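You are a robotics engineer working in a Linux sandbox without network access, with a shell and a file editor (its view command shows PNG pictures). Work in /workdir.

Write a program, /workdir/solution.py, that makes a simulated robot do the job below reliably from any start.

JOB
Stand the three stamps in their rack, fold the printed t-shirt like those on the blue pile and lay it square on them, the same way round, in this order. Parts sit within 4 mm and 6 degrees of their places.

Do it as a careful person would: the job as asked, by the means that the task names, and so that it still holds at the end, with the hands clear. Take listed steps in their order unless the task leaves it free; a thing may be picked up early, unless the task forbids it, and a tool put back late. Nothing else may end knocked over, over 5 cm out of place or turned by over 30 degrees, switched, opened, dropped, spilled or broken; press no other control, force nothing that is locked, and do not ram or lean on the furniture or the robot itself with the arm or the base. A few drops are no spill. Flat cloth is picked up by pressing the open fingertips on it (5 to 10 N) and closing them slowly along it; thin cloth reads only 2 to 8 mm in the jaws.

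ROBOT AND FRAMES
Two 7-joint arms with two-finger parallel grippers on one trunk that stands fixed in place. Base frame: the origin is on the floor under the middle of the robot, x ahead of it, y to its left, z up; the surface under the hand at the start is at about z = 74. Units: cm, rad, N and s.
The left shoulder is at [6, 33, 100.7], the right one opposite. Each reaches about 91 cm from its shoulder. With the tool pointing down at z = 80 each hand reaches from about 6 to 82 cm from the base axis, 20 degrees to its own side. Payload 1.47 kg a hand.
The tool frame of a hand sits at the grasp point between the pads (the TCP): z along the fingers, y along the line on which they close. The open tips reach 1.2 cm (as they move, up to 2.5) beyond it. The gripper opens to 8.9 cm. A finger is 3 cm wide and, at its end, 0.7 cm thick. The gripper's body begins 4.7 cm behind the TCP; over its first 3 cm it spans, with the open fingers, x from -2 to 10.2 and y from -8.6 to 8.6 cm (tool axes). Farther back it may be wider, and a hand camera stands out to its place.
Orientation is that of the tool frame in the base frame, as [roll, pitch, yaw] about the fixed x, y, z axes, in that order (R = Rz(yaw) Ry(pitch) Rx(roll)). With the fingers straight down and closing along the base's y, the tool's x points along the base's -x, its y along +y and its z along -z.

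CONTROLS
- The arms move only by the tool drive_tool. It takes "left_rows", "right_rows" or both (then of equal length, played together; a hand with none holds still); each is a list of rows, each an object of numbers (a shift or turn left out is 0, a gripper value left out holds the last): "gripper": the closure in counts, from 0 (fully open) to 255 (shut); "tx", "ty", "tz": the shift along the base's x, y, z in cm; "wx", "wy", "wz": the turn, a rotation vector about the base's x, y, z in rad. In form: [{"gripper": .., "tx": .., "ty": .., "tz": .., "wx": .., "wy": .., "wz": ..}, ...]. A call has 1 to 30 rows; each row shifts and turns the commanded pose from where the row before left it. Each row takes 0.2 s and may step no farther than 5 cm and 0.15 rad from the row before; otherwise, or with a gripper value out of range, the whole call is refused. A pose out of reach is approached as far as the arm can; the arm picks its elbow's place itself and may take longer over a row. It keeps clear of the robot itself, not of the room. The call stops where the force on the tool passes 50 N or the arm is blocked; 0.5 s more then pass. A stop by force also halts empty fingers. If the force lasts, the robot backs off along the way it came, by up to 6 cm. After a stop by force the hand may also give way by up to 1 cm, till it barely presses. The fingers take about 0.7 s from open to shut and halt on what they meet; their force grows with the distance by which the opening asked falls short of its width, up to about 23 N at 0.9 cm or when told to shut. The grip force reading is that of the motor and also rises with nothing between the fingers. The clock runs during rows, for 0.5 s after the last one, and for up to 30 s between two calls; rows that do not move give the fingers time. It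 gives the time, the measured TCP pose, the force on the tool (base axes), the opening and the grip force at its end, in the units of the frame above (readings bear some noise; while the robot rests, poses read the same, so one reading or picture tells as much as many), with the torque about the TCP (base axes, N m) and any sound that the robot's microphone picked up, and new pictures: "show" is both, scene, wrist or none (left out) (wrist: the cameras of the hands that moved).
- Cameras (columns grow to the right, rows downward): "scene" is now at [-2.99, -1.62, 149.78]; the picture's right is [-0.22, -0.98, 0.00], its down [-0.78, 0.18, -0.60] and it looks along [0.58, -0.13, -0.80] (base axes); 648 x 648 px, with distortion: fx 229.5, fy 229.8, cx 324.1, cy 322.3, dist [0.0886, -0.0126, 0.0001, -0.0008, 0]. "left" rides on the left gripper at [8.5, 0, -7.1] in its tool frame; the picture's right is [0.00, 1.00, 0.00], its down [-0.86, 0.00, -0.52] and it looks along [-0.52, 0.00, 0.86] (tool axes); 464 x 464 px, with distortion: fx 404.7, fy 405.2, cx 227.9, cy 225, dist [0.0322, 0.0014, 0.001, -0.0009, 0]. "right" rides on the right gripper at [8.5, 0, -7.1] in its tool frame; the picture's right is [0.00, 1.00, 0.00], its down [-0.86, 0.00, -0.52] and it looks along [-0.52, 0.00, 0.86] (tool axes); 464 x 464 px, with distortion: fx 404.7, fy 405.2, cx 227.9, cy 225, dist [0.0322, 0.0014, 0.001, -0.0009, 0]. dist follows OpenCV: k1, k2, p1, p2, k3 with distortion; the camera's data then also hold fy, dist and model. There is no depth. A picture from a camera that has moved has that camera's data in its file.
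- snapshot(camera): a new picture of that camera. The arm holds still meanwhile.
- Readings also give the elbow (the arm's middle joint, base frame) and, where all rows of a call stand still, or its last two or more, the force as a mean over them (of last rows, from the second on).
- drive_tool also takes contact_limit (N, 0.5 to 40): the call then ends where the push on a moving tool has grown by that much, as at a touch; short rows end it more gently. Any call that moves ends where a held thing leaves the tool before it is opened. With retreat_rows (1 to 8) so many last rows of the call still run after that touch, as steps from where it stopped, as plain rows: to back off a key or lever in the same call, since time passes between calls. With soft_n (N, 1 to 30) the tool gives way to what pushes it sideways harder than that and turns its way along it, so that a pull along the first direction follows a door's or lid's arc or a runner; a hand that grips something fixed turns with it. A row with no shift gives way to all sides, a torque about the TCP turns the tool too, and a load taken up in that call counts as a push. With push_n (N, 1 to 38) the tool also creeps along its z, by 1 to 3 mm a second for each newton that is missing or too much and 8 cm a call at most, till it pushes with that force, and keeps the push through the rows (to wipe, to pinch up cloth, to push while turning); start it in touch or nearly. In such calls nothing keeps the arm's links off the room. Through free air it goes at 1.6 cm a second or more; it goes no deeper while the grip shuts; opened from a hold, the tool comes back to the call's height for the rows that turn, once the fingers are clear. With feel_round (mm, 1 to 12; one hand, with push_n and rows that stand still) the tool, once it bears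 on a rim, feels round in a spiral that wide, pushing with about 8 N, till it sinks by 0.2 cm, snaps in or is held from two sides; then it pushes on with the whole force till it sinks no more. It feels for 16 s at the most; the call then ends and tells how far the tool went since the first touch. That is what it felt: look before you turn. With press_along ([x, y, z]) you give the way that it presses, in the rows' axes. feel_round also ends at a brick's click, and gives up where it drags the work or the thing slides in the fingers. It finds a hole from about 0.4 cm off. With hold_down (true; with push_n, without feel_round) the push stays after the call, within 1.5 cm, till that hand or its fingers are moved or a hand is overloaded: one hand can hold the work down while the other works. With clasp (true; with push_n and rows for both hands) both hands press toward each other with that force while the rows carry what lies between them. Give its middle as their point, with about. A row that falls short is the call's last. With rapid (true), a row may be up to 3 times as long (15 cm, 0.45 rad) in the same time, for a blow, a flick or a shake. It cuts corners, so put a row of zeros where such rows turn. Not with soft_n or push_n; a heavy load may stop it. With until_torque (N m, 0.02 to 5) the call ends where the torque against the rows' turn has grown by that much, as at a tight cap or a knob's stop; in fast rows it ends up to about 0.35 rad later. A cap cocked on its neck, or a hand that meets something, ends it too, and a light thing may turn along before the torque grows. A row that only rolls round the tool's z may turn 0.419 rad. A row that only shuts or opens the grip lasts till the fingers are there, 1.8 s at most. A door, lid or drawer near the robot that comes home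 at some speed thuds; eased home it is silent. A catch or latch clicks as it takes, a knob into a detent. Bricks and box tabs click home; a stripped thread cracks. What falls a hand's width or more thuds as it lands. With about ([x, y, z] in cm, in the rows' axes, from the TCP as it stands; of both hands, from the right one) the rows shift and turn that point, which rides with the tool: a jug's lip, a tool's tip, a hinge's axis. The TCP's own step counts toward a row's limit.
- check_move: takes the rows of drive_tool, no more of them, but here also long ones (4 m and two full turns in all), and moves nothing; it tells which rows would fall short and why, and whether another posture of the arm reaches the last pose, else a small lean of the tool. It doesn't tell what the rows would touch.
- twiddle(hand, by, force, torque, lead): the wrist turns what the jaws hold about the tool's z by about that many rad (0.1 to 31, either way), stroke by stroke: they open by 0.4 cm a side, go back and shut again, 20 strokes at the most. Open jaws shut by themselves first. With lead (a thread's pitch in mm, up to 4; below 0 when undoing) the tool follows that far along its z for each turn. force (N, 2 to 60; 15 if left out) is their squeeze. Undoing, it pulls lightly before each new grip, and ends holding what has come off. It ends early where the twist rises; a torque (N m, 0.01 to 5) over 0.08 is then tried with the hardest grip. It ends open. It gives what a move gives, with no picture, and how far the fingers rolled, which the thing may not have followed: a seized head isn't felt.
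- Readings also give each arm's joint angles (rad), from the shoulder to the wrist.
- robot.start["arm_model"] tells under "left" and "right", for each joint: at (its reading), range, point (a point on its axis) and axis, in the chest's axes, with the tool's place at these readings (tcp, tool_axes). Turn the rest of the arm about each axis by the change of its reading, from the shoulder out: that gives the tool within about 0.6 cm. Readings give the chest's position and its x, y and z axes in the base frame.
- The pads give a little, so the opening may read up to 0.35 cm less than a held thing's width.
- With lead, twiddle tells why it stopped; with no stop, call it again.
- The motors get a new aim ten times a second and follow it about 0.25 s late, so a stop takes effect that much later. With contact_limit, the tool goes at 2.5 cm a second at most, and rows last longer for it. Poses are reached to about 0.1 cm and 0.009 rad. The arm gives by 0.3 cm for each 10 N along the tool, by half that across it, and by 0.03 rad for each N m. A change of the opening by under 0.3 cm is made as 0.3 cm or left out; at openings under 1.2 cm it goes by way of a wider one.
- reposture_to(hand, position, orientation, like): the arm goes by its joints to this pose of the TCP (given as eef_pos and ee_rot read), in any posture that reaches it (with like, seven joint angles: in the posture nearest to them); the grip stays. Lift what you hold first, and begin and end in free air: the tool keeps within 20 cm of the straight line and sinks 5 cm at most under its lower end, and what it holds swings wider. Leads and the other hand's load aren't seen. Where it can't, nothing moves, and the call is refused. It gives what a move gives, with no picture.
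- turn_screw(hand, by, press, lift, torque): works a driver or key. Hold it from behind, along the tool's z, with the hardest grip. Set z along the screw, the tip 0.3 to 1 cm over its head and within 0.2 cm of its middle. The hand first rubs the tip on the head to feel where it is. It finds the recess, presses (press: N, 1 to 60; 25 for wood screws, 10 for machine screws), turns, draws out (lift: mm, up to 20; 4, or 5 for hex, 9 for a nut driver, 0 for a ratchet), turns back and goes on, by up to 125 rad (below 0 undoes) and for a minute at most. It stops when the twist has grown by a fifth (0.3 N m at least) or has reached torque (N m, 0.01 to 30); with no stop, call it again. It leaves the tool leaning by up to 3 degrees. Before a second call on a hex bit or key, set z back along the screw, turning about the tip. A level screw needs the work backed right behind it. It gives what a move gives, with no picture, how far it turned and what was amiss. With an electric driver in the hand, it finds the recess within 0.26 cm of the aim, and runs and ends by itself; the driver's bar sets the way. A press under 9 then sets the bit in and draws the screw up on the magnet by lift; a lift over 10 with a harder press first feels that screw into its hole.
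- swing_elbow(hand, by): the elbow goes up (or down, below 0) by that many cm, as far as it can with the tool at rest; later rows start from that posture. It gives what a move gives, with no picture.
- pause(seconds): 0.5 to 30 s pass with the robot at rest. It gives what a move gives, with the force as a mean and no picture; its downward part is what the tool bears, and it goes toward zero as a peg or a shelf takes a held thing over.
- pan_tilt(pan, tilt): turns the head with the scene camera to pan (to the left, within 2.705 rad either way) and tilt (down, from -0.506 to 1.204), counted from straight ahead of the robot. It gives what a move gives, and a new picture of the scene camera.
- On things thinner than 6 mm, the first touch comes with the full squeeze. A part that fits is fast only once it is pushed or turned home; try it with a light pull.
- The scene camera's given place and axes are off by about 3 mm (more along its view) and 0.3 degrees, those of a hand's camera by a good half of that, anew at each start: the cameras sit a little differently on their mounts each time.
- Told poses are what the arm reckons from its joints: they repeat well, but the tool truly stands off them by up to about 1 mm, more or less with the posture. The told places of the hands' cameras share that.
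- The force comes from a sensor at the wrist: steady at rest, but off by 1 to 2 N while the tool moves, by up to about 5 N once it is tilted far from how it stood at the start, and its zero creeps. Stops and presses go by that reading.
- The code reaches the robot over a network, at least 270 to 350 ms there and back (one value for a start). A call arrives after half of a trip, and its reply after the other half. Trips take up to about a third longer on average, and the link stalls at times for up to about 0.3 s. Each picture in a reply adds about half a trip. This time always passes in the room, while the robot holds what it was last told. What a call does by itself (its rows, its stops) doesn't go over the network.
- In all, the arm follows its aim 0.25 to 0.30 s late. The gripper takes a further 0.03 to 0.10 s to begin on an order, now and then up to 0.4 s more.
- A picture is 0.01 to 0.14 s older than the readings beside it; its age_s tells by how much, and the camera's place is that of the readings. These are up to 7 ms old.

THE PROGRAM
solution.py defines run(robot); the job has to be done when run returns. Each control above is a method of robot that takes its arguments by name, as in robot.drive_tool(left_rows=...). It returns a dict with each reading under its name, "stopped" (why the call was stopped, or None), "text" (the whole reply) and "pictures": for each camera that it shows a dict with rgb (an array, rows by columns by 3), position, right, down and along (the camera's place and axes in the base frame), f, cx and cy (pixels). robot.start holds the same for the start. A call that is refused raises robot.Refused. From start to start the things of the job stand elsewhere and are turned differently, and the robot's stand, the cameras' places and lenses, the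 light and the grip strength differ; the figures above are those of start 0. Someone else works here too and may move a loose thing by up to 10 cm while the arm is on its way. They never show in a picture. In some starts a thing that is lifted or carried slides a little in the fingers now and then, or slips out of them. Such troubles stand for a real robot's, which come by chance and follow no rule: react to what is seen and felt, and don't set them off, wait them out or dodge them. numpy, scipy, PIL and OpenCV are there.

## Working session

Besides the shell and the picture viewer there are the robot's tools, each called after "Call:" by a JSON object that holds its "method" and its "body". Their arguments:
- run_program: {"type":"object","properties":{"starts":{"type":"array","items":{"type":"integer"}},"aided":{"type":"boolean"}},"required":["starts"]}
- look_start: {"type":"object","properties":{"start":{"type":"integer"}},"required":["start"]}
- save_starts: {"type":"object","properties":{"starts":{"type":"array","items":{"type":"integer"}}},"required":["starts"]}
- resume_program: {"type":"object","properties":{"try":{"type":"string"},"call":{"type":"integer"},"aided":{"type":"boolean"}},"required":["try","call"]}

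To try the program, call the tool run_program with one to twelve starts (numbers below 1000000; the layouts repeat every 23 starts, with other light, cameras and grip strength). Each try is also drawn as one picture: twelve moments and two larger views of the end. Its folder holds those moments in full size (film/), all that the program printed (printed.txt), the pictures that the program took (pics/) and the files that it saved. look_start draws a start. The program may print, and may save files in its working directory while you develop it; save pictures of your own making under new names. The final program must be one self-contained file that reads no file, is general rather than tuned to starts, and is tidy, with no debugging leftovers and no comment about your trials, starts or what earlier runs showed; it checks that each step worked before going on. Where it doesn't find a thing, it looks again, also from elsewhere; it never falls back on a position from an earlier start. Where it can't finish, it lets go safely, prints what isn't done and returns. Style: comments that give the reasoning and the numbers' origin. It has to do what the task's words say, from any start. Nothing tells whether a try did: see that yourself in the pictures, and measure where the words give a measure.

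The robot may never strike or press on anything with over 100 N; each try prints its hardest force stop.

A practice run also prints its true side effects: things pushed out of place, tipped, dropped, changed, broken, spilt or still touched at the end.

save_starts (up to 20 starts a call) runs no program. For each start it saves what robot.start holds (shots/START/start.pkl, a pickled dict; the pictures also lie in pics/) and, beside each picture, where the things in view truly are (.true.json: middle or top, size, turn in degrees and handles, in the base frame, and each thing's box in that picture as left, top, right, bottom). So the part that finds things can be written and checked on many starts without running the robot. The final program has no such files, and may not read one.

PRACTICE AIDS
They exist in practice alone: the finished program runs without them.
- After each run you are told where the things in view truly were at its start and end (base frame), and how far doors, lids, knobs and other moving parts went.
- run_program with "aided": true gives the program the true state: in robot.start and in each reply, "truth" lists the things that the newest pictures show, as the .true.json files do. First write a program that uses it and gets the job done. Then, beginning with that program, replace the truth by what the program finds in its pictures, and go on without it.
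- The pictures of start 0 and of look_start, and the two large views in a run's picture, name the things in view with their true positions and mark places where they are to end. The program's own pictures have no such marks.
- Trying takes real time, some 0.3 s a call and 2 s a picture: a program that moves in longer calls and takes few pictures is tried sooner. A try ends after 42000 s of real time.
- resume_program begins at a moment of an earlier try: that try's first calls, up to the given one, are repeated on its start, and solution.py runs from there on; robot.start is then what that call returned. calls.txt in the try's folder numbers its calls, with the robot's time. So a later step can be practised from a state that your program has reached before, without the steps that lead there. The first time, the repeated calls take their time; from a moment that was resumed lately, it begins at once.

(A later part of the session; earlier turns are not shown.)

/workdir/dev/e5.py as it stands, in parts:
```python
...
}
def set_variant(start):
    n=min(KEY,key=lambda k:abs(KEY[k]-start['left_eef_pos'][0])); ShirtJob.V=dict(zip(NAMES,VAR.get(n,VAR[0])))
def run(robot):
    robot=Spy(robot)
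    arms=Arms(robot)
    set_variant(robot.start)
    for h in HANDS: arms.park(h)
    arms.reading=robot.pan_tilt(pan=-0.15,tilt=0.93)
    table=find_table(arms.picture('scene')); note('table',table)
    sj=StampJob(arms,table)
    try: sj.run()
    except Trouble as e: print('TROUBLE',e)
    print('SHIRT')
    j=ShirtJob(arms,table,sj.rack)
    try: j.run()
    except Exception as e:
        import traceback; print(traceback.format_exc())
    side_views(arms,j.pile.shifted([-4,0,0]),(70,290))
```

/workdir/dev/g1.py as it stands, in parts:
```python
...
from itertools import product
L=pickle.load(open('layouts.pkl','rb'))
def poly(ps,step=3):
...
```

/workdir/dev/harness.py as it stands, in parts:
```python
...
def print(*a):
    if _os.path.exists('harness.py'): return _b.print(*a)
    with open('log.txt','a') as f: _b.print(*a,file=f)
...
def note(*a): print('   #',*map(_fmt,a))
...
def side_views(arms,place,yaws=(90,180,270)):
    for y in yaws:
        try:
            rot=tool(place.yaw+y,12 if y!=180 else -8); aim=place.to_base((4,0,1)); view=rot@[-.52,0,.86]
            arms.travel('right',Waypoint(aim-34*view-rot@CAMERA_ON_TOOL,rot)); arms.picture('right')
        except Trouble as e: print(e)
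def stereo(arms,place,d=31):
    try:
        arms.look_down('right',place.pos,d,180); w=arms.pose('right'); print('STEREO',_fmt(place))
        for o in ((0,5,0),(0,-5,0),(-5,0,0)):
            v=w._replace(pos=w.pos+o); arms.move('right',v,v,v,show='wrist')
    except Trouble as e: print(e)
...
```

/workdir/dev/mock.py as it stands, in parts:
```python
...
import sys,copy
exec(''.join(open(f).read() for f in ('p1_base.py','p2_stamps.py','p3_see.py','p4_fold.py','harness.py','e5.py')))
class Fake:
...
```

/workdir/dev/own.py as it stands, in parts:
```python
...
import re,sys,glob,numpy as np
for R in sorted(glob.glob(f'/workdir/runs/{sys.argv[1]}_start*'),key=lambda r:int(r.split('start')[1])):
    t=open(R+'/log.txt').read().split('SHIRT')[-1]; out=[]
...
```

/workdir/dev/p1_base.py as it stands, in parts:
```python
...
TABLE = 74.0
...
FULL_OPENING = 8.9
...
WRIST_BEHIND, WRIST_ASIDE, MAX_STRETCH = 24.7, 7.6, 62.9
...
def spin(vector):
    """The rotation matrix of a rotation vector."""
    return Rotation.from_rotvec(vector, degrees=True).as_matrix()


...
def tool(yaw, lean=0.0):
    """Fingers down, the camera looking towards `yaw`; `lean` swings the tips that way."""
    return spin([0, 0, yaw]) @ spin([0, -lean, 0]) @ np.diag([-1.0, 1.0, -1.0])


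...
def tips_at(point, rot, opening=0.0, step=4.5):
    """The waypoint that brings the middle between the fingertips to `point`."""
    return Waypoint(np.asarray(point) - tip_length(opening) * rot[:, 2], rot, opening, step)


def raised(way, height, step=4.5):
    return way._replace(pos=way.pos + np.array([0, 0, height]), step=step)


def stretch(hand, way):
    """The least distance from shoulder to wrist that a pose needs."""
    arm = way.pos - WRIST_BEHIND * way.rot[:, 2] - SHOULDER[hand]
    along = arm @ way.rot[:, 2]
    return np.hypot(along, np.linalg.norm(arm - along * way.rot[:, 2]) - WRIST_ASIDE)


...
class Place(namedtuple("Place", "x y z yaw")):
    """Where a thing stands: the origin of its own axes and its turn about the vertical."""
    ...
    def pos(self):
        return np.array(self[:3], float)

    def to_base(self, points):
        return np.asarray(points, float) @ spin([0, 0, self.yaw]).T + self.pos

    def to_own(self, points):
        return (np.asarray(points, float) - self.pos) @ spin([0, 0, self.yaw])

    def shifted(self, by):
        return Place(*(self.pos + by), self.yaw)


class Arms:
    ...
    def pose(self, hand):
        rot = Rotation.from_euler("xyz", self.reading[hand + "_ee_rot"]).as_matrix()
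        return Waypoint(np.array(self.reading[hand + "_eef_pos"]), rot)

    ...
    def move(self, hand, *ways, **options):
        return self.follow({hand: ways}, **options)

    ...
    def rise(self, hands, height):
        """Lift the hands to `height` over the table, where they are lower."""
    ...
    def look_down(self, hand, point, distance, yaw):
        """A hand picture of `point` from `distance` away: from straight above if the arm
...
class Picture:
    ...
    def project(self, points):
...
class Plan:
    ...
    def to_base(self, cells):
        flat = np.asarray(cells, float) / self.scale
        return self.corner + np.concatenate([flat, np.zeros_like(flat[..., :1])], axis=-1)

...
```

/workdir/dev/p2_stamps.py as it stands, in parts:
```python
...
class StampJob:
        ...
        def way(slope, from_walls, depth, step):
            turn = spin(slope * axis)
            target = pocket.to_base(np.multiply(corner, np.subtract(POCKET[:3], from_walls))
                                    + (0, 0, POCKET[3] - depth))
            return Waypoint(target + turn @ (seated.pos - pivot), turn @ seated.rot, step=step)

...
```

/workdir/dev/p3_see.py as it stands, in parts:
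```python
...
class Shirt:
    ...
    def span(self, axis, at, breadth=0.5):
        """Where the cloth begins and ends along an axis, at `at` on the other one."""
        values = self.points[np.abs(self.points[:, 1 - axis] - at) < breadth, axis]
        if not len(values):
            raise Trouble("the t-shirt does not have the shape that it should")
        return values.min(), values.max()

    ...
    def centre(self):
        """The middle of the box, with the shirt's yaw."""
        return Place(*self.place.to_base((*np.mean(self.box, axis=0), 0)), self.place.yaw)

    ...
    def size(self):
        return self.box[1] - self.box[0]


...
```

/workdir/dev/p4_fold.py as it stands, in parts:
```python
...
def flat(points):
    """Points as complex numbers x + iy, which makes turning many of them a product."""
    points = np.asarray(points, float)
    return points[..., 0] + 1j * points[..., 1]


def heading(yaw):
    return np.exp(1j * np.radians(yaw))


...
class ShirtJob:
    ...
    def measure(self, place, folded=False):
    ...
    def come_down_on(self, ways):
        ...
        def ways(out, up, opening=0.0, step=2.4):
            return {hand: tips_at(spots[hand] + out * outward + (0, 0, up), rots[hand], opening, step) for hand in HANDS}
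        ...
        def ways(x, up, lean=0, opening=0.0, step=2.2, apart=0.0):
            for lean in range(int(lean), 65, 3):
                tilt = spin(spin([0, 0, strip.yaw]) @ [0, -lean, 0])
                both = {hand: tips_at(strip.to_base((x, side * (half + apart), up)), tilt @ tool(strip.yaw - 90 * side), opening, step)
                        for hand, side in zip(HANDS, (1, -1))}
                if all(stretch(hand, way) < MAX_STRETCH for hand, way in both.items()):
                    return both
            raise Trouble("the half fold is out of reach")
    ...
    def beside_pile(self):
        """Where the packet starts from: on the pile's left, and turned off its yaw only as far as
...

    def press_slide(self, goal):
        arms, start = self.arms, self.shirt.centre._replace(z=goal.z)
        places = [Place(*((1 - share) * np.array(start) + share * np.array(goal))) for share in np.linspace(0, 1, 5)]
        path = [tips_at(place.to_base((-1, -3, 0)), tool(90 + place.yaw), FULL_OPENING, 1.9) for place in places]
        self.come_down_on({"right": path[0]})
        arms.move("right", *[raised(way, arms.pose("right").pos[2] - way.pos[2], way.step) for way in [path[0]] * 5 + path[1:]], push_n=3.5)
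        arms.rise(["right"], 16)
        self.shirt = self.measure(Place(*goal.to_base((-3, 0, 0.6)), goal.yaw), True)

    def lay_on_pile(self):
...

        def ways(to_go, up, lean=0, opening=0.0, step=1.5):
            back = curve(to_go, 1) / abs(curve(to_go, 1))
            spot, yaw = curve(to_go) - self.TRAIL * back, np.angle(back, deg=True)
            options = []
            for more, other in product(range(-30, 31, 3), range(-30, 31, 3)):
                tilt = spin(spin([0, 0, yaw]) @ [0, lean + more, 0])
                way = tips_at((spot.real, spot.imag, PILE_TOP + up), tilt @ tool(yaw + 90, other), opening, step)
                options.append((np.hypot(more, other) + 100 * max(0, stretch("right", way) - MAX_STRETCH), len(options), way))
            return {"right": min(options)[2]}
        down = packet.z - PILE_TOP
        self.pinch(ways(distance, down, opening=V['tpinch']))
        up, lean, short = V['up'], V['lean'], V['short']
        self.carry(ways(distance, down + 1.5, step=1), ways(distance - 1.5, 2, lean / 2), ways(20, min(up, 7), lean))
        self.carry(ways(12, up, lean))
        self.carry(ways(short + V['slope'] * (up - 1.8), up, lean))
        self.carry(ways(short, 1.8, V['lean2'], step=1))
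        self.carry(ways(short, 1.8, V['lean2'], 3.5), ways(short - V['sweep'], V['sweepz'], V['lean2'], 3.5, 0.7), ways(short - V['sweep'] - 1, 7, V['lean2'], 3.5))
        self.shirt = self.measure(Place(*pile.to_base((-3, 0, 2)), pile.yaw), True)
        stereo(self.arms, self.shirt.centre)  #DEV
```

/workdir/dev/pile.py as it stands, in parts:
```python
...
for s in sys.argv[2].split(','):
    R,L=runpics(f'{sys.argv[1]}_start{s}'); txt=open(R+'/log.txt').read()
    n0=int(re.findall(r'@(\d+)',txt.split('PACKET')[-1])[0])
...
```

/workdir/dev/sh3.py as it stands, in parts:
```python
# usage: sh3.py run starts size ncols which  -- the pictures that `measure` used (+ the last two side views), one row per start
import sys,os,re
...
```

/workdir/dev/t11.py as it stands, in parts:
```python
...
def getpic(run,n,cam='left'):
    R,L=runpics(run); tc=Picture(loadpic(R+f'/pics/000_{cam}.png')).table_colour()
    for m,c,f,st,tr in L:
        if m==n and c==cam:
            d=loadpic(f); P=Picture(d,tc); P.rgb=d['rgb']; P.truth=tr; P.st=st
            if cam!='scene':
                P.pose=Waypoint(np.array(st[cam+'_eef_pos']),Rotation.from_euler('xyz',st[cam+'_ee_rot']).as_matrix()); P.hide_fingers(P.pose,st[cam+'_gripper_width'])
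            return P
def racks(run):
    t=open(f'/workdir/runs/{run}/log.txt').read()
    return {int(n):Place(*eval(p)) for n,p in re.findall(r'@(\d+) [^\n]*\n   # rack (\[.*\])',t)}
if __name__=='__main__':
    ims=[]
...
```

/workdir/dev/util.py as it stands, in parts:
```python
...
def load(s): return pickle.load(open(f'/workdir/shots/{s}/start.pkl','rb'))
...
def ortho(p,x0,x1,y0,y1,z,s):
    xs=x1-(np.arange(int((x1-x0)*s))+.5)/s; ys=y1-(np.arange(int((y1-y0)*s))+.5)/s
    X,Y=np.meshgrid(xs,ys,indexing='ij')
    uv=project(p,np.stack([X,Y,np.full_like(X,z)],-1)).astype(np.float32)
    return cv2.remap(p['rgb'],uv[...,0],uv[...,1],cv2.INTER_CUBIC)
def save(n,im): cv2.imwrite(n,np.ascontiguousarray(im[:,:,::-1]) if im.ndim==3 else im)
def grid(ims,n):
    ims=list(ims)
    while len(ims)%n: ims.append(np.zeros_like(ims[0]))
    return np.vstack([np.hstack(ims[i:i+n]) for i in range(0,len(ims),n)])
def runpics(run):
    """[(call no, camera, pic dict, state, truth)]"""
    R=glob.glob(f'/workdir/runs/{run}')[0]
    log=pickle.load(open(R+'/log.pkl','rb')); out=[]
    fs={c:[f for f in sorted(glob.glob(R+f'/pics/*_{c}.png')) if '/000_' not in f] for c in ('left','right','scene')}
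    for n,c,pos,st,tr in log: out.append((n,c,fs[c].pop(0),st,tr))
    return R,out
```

View /workdir/dev/a.png

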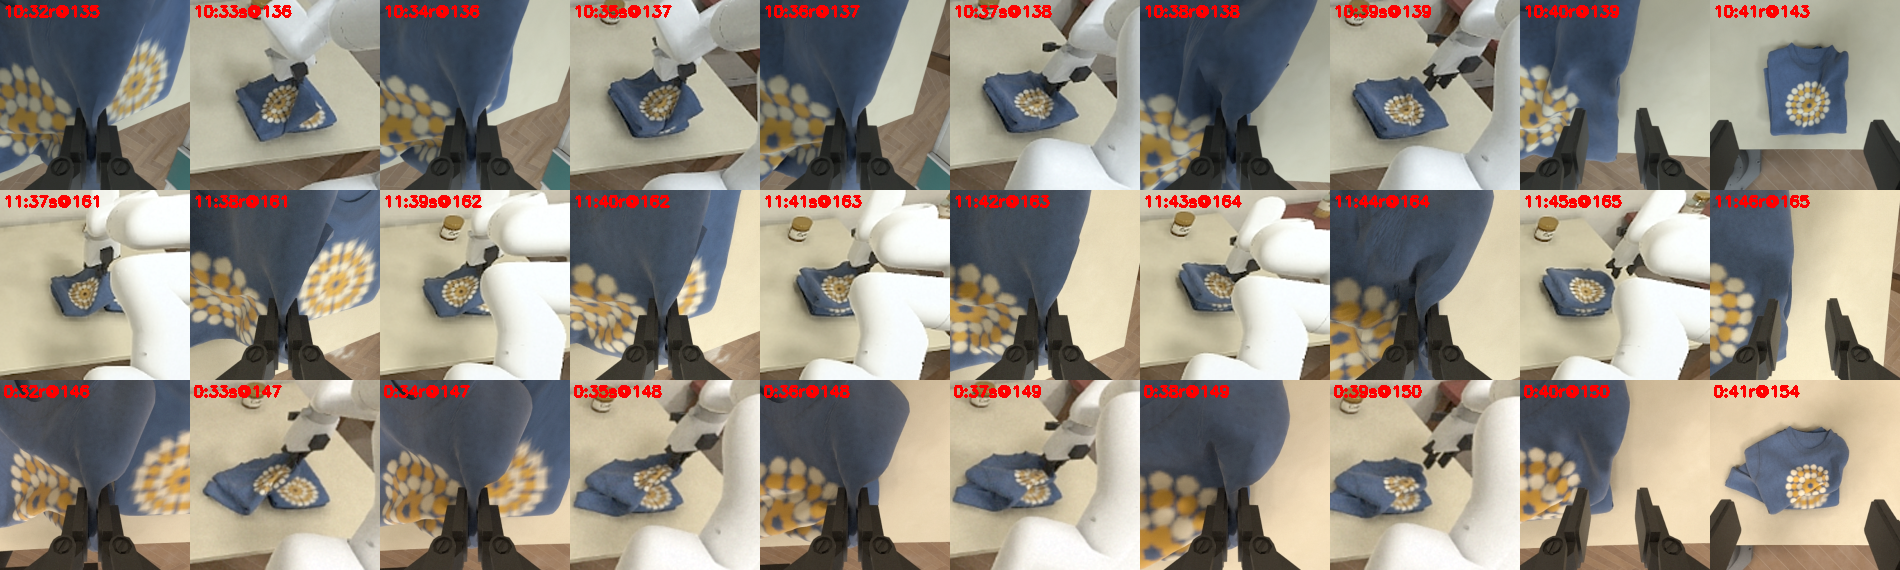

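```bash
cd /workdir/dev; cat > st.py <<'E'
# usage: st.py run starts which(index list of STEREO marks) ncols -- ortho picture + stereo height map, in the true pile's axes for the last one
from t11 import *
S=9
def heights(Ps,place,z0,half=(15,14)):
    xs=-np.arange(-half[0],half[0],1/S); ys=-np.arange(-half[1],half[1],1/S); X,Y=np.meshgrid(xs,ys,indexing='ij')
    zs=np.arange(73.9,z0+5.2,0.12); base=place._replace(z=0).to_base(np.stack([X,Y,0*X],-1))
    T=[]
    for P in Ps:
        t=ndimage.gaussian_filter(P.light,1.0)-ndimage.gaussian_filter(P.light,5); T.append((t/np.sqrt(ndimage.gaussian_filter(t*t,5)+1e-5)).astype(np.float32))
    C=[]
    for z in zs:
        W=[cv2.remap(t,P.project(base+(0,0,z)).astype(np.float32),None,cv2.INTER_CUBIC) for t,P in zip(T,Ps)]
        C.append(cv2.GaussianBlur(np.var(W,axis=0),(0,0),5))
    H=ndimage.median_filter(zs[np.argmin(C,axis=0)],9); base[...,2]=H
    rgb=np.mean([cv2.remap(P.rgb,P.project(base).astype(np.float32),None,cv2.INTER_CUBIC) for P in Ps[:2]],axis=0)
    return (255*(rgb/255)**.75).astype(np.uint8),H,X,Y
if __name__=='__main__':
  ims=[]
  starts=sys.argv[2].split(',')
  if starts==['all']: starts=sorted((r.split('start')[1] for r in glob.glob(f'/workdir/runs/{sys.argv[1]}_start*')),key=int)
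  for s in starts:
    run=f'{sys.argv[1]}_start{s}'; t=open(f'/workdir/runs/{run}/log.txt').read()
    M=re.findall(r'STEREO (.*)\n@(\d+)',t)
    for i in map(int,sys.argv[3].split(',')):
        if i>=len(M): continue
        place=Place(*eval(M[i][0])); n=int(M[i][1]); Ps=[getpic(run,n+k,'right') for k in range(3)]; z0=74
        if place.z>79:
            p=max((x for x in Ps[0].truth if x['name'].startswith('folded')),key=lambda x:x['centre'][2],default=None)
            if p is None or p['centre'][2]<76: p=[x for l in runpics(run)[1] for x in l[4] if x['name'].startswith('folded') and x['centre'][2]>76][-1]
            place=Place(*p['centre'],p['yaw']+90); z0=78.1
        rgb,H,X,Y=heights(Ps,place,z0); H=H-z0
        hm=cv2.applyColorMap((np.clip((H+.5)/5,0,1)*255).astype(np.uint8),cv2.COLORMAP_TURBO)[...,::-1].copy()
        for im in (rgb,hm): cv2.rectangle(im,(int((14-9.45)*S),int((15-11.45)*S)),(int((14+9.45)*S),int((15+11.45)*S)),(255,255,255),1)
        m=(abs(X+1)<9)&(abs(Y)<8); cv2.putText(hm,'%.1f %.1f %.1f'%tuple(np.percentile(H[m],(10,50,95))),(3,16),0,.5,(255,255,255),1); cv2.putText(rgb,s,(3,16),0,.6,(255,0,0),2)
        ims+=[rgb,hm]
  save('a.png',grid(ims,int(sys.argv[4])))
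E
time python st.py 014 1,13,10,14,11,19,20,16 1,2 8
```

```text
real	0m14.620s
user	0m14.123s
sys	0m0.506s
```

View /workdir/dev/a.png

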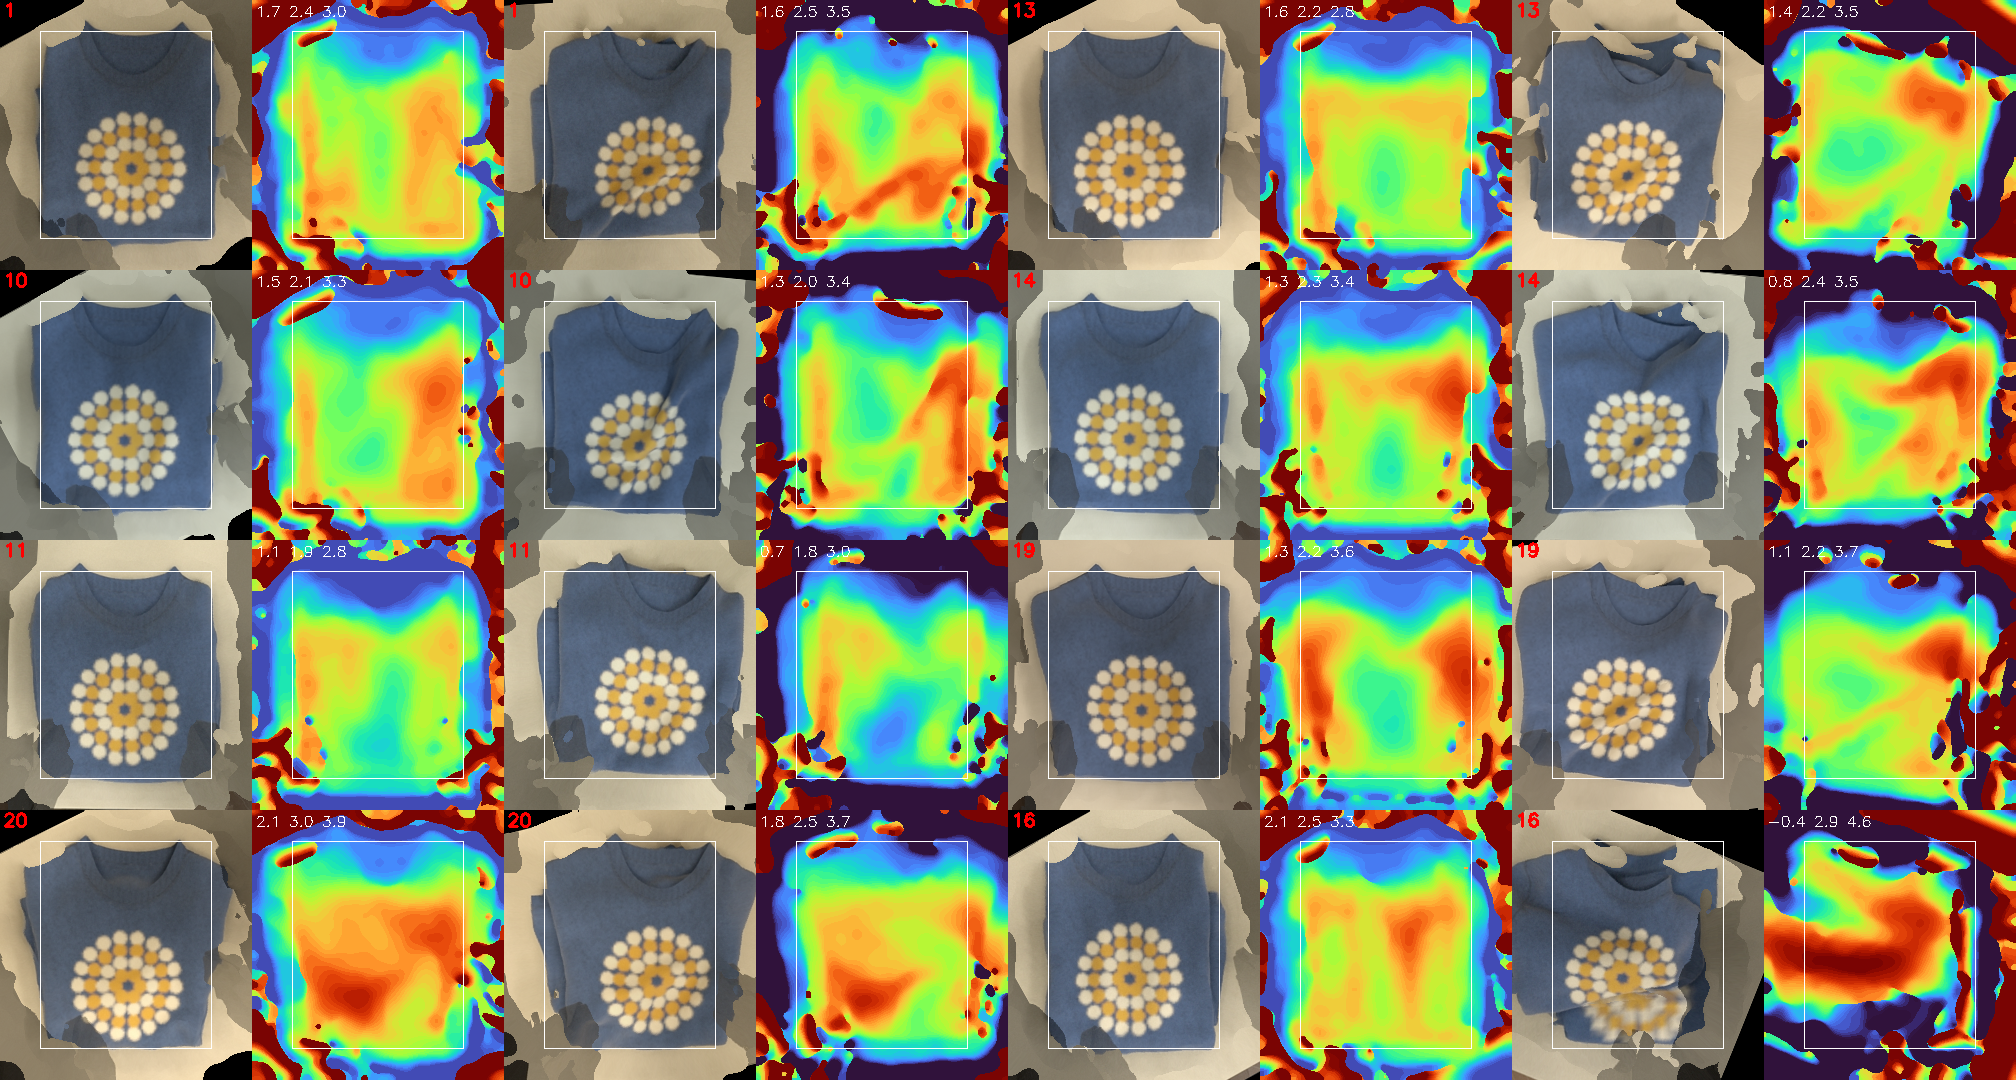

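```bash
cd /workdir/dev; python - <<'E'
from util import *
L=pickle.load(open('layouts.pkl','rb')); ims=[]
for n in range(23):
    p=load(n)['pictures']['scene']; s=2.4; im=ortho(p,20,140,-100,20,74,s).copy()
    x,y,a=L[n][4]; c=np.exp(1j*np.radians(a))
    P=[complex(x,y)+c*complex(*q) for q in ((14,-10),(38,-10),(38,10),(14,10))]
    cv2.polylines(im,[np.array([[(20-q.imag)*s,(140-q.real)*s] for q in P],np.int32)],True,(255,0,0),1); cv2.putText(im,str(n),(3,16),0,.6,(255,0,0),2); ims.append(im)
save('a.png',grid(ims,6))
E
```

```text
(no output)
```

View /workdir/dev/a.png

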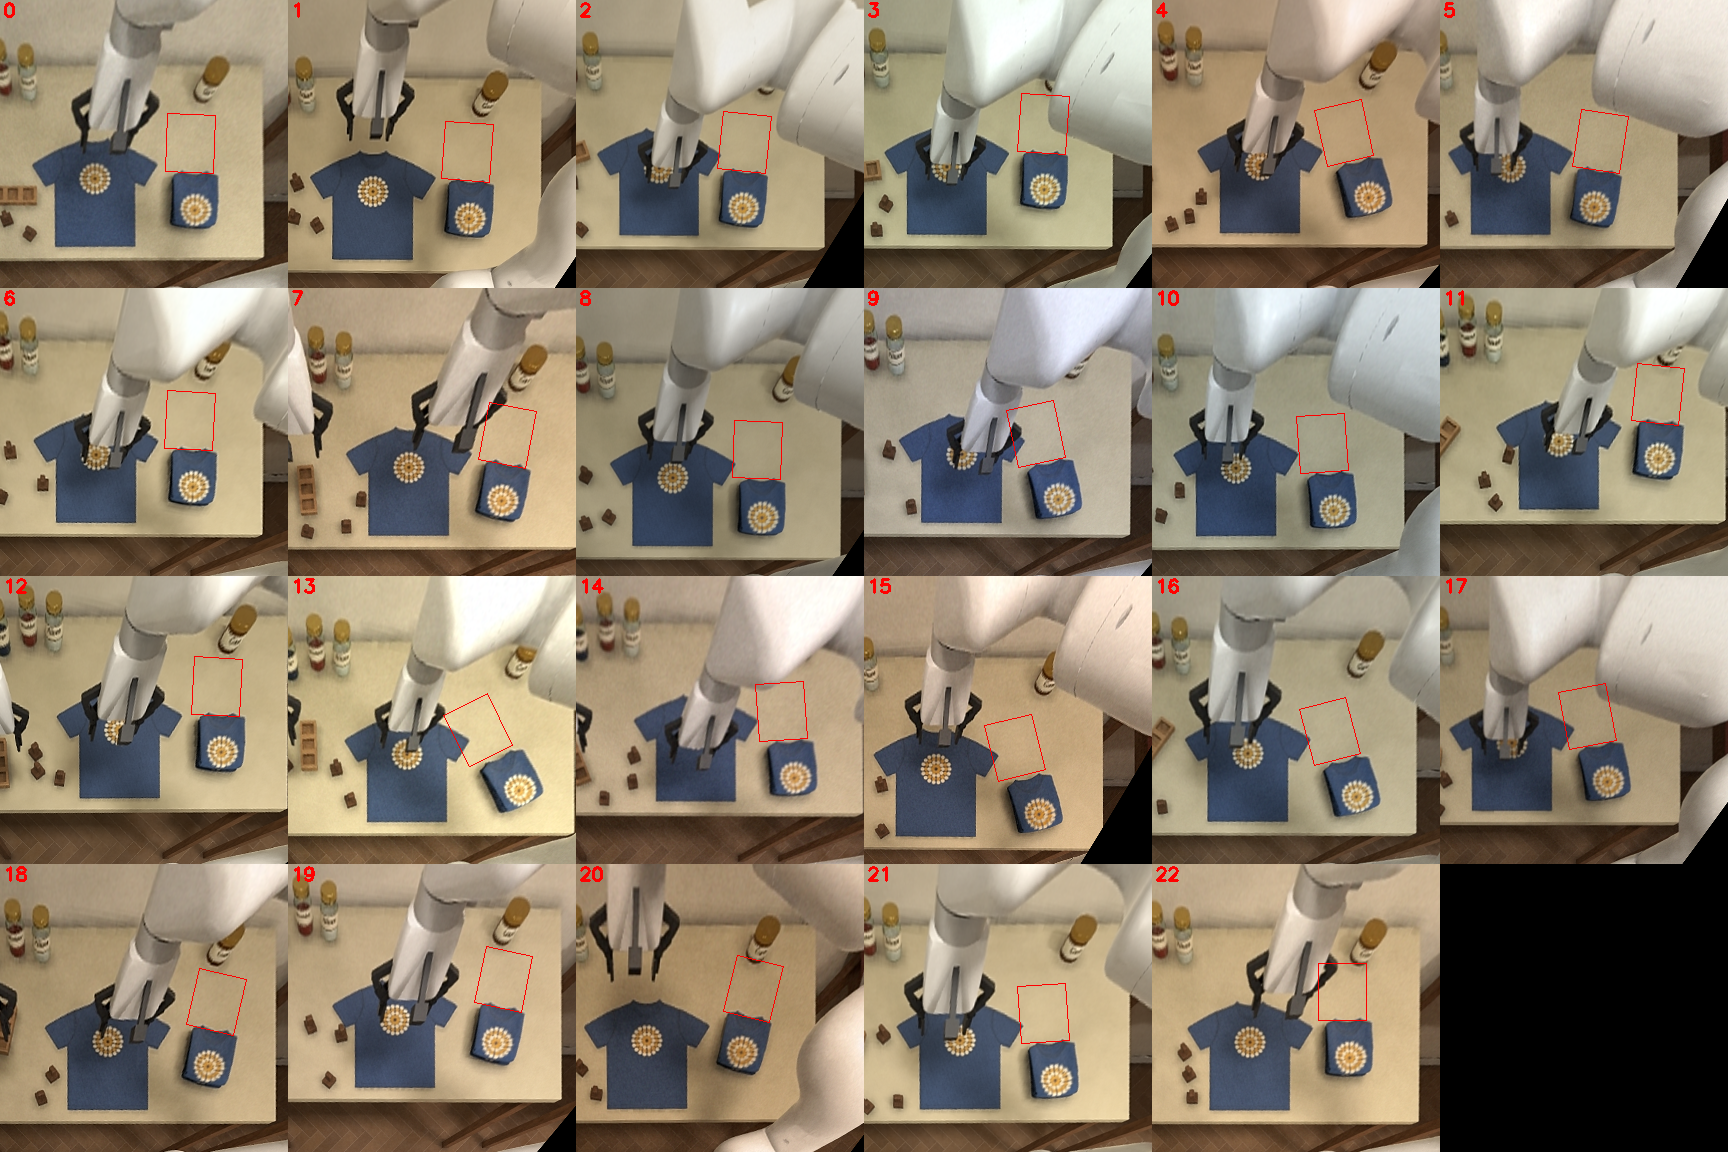

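```bash
cd /workdir/dev; python - <<'E'
s=open('p4_fold.py').read()
a=s.index('    def press_slide'); b=s.index('        def ways(to_go')
s=s[:a]+'''    def press_slide(self, *goals):
        arms, goal = self.arms, goals[-1]
        stops = np.array([self.shirt.centre._replace(z=goal.z), *goals])
        places = [Place(*values) for leg in zip(stops, stops[1:]) for values in np.linspace(*leg, 5)]
        spot, turn = ((-1, -3, 0), 90) if self.V['edge'] == 's' else ((-3, 0, 0), 180)
        for lean in range(0, -40, -3):
            path = [tips_at(place.to_base(spot), tool(turn + place.yaw, lean), FULL_OPENING, 1.9) for place in places]
            if max(stretch("right", way) for way in path) < MAX_STRETCH:
                break
        note('lean', 'slide', lean)  #DEV
        self.come_down_on({"right": path[0]})
        arms.move("right", *[raised(way, arms.pose("right").pos[2] - way.pos[2], way.step) for way in [path[0]] * 5 + path[1:]], push_n=3.5)
        arms.rise(["right"], 16)
        self.shirt = self.measure(Place(*goal.to_base((-3, 0, 0.6)), goal.yaw), True)

    def lay_on_pile(self):
        print('PACKET')  #DEV
        arms, pile, V = self.arms, self.pile, self.V
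        side = V['edge'] == 's'
        if side:
            self.press_slide(self.beside_pile())
        else:
            turn = V['px']
            goal = Place(*(pile.to_base((17, 0, 0)) + spin([0, 0, pile.yaw + turn]) @ [11 + turn / 7, 0, 0])[:2], TABLE + 1.4, pile.yaw + turn)
            self.press_slide(Place(*pile.to_base((28, 27, 0))[:2], *goal[2:]), goal)
        shirt = self.shirt
        packet, middle = shirt.centre._replace(z=TABLE + 1.2), np.mean(shirt.box, axis=0)
        note('beside', pile.to_own(packet.pos), packet.yaw - pile.yaw)  #DEV
        if side:
            own = np.array([V['px'], shirt.span(1, middle[0] + V['px'], 1.5)[0] - middle[1] + V['inset'], 0])
        else:
            own = np.array([V['inset'] - shirt.size[0] / 2, 0, 0])
        # The packet follows the hand like a trailer, whose axle is led along a smooth curve.
        backs = [heading(place.yaw + 90 * side) for place in (pile, packet)]
        axles = [flat(place.to_base(own)) + self.TRAIL * back for place, back in zip((pile, packet), backs)]
        distance = abs(axles[1] - axles[0])
        curve = CubicHermiteSpline([0, distance], axles, backs)

'''+s[b:]
s=s.replace("tilt @ tool(yaw + 90, other)","tilt @ tool(yaw + 90, other + V['other'] * (up > 3))").replace("ways(20, min(up, 7), lean)","ways(distance - 6, min(up, 7), lean)")
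open('p4_fold.py','w').write(s)
s=open('e5.py').read()
s=s[:s.index('NAMES=')]+'''NAMES='pinch top1 top2 mid end taper | H back flat hinset hpinch hlean hlow apart | edge px inset tpinch up lean other lean2 short slope sweep sweepz'.replace('|','').split()
VAR={
 0:(4.5,17,16,10,.5,1,   16.5,13,9,2.7,5.5,20,1.6,0,   's',-1.3,3.5,4.5,7,15,0,0,1.5,.1,1,2.8),
 2:(4.5,17,16,10,.5,1.5, 17,13,9,2.7,5.5,20,1.6,0,     's',-1.3,3.5,6,7,15,0,0,2,.1,1,2.8),
 3:(4.5,17,16,10,.5,1,   17,15,11,2.7,5,0,1.8,0,       's',-1.3,4.5,5,6.5,0,0,0,1.8,.1,1,2.8),
 4:(4.5,17,16,10,.5,1,   16.5,13,9,2.2,6.5,20,1.6,0,   's',1,3.2,4.5,7,15,0,0,1.5,.1,1,2.8),
 5:(5.5,16.5,15.5,10,.5,1, 16.5,13,9,3.3,5.5,20,1.6,0, 's',-3,3.2,4.5,7,15,0,0,1.5,.1,1,2.8),
 6:(4.5,17,15,10,0,1,    17.5,13,7,2.7,5.5,40,1.6,0,   's',-1.3,5.5,5,7,15,0,0,1.8,.1,1,2.8),
 12:(4.5,17,16,10,.5,1,  16.5,11,9,2.7,5.5,20,1.6,0,   's',-1.3,3.5,5,7,15,-15,0,1.5,.1,1,2.8),
 1:(4.5,17,16,10,.5,1,   16.5,13,9,2.7,5.5,20,1.6,0,   'c',0,1.2,5,7,15,0,0,1,.1,1,2.8),
 8:(4.5,17,16,10,.5,1.5, 17,13,9,2.7,5.5,20,1.6,0,     'c',0,1.2,5,9,35,0,0,1,.2,1,2.8),
 10:(4.5,17,16,10,.5,1,  17,15,11,2.7,5,0,1.8,0,       'c',0,3,4.5,7,15,0,0,1.5,.1,1,2.8),
 15:(4.5,17,16,10,.5,1,  16.5,13,9,2.2,6.5,20,1.6,0,   'c',35,2,7,8,20,0,0,1.5,.1,1,2.8),
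 16:(4.5,17,15,10,0,1,   17.5,13,7,2.7,5.5,40,1.6,0,   'c',15,.8,4,6,0,0,0,.8,.1,1,2.8),
}
'''+s[s.index('def set_variant'):]
s=s.replace("    side_views(arms,j.pile.shifted([-4,0,0]),(70,290))","    side_views(arms,j.pile.shifted([-4,0,0]),(290,))")
open('e5.py','w').write(s)
s=open('harness.py').read().replace("def stereo(arms,place,d=31)","def stereo(arms,place,d=35)").replace("arms.look_down('right',place.pos,d,180)","arms.look_down('right',place.pos-(3,0,0),d,180)")
open('harness.py','w').write(s)
E
python mock.py 0 2 3 4 5 6 12 1 8 10 15 16 2>&1 | grep -v "lean .* 0.0\|goal\|STEREO\|STRIP\|HALF\|PACKET\|move" | cut -c1-110; cat p1_base.py p2_stamps.py p3_see.py p4_fold.py harness.py e5.py > ../solution.py
```

```text
start 0
   # beside [2.1, 26.1, -2.3] 0.0
start 2
   # beside [2.1, 26.1, -2.3] 0.0
start 3
   # beside [2.1, 26.1, -2.3] 0.0
start 4
   # beside [2.1, 26.1, -2.3] 0.0
start 5
   # beside [2.1, 26.1, -2.3] 0.0
start 6
   # beside [2.1, 26.1, -2.3] 0.0
start 12
   # beside [2.1, 26.1, -2.3] 0.0
start 1
   # lean slide -6.0
   # beside [30.1, 0.1, -2.3] 0.0
start 8
   # beside [30.1, 0.1, -2.3] 0.0
start 10
   # beside [30.1, 0.1, -2.3] 0.0
start 15
   # beside [31.77, 10.46, -2.3] 35.0
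start 16
   # lean slide -6.0
   # beside [31.69, 4.04, -2.3] 15.0
```

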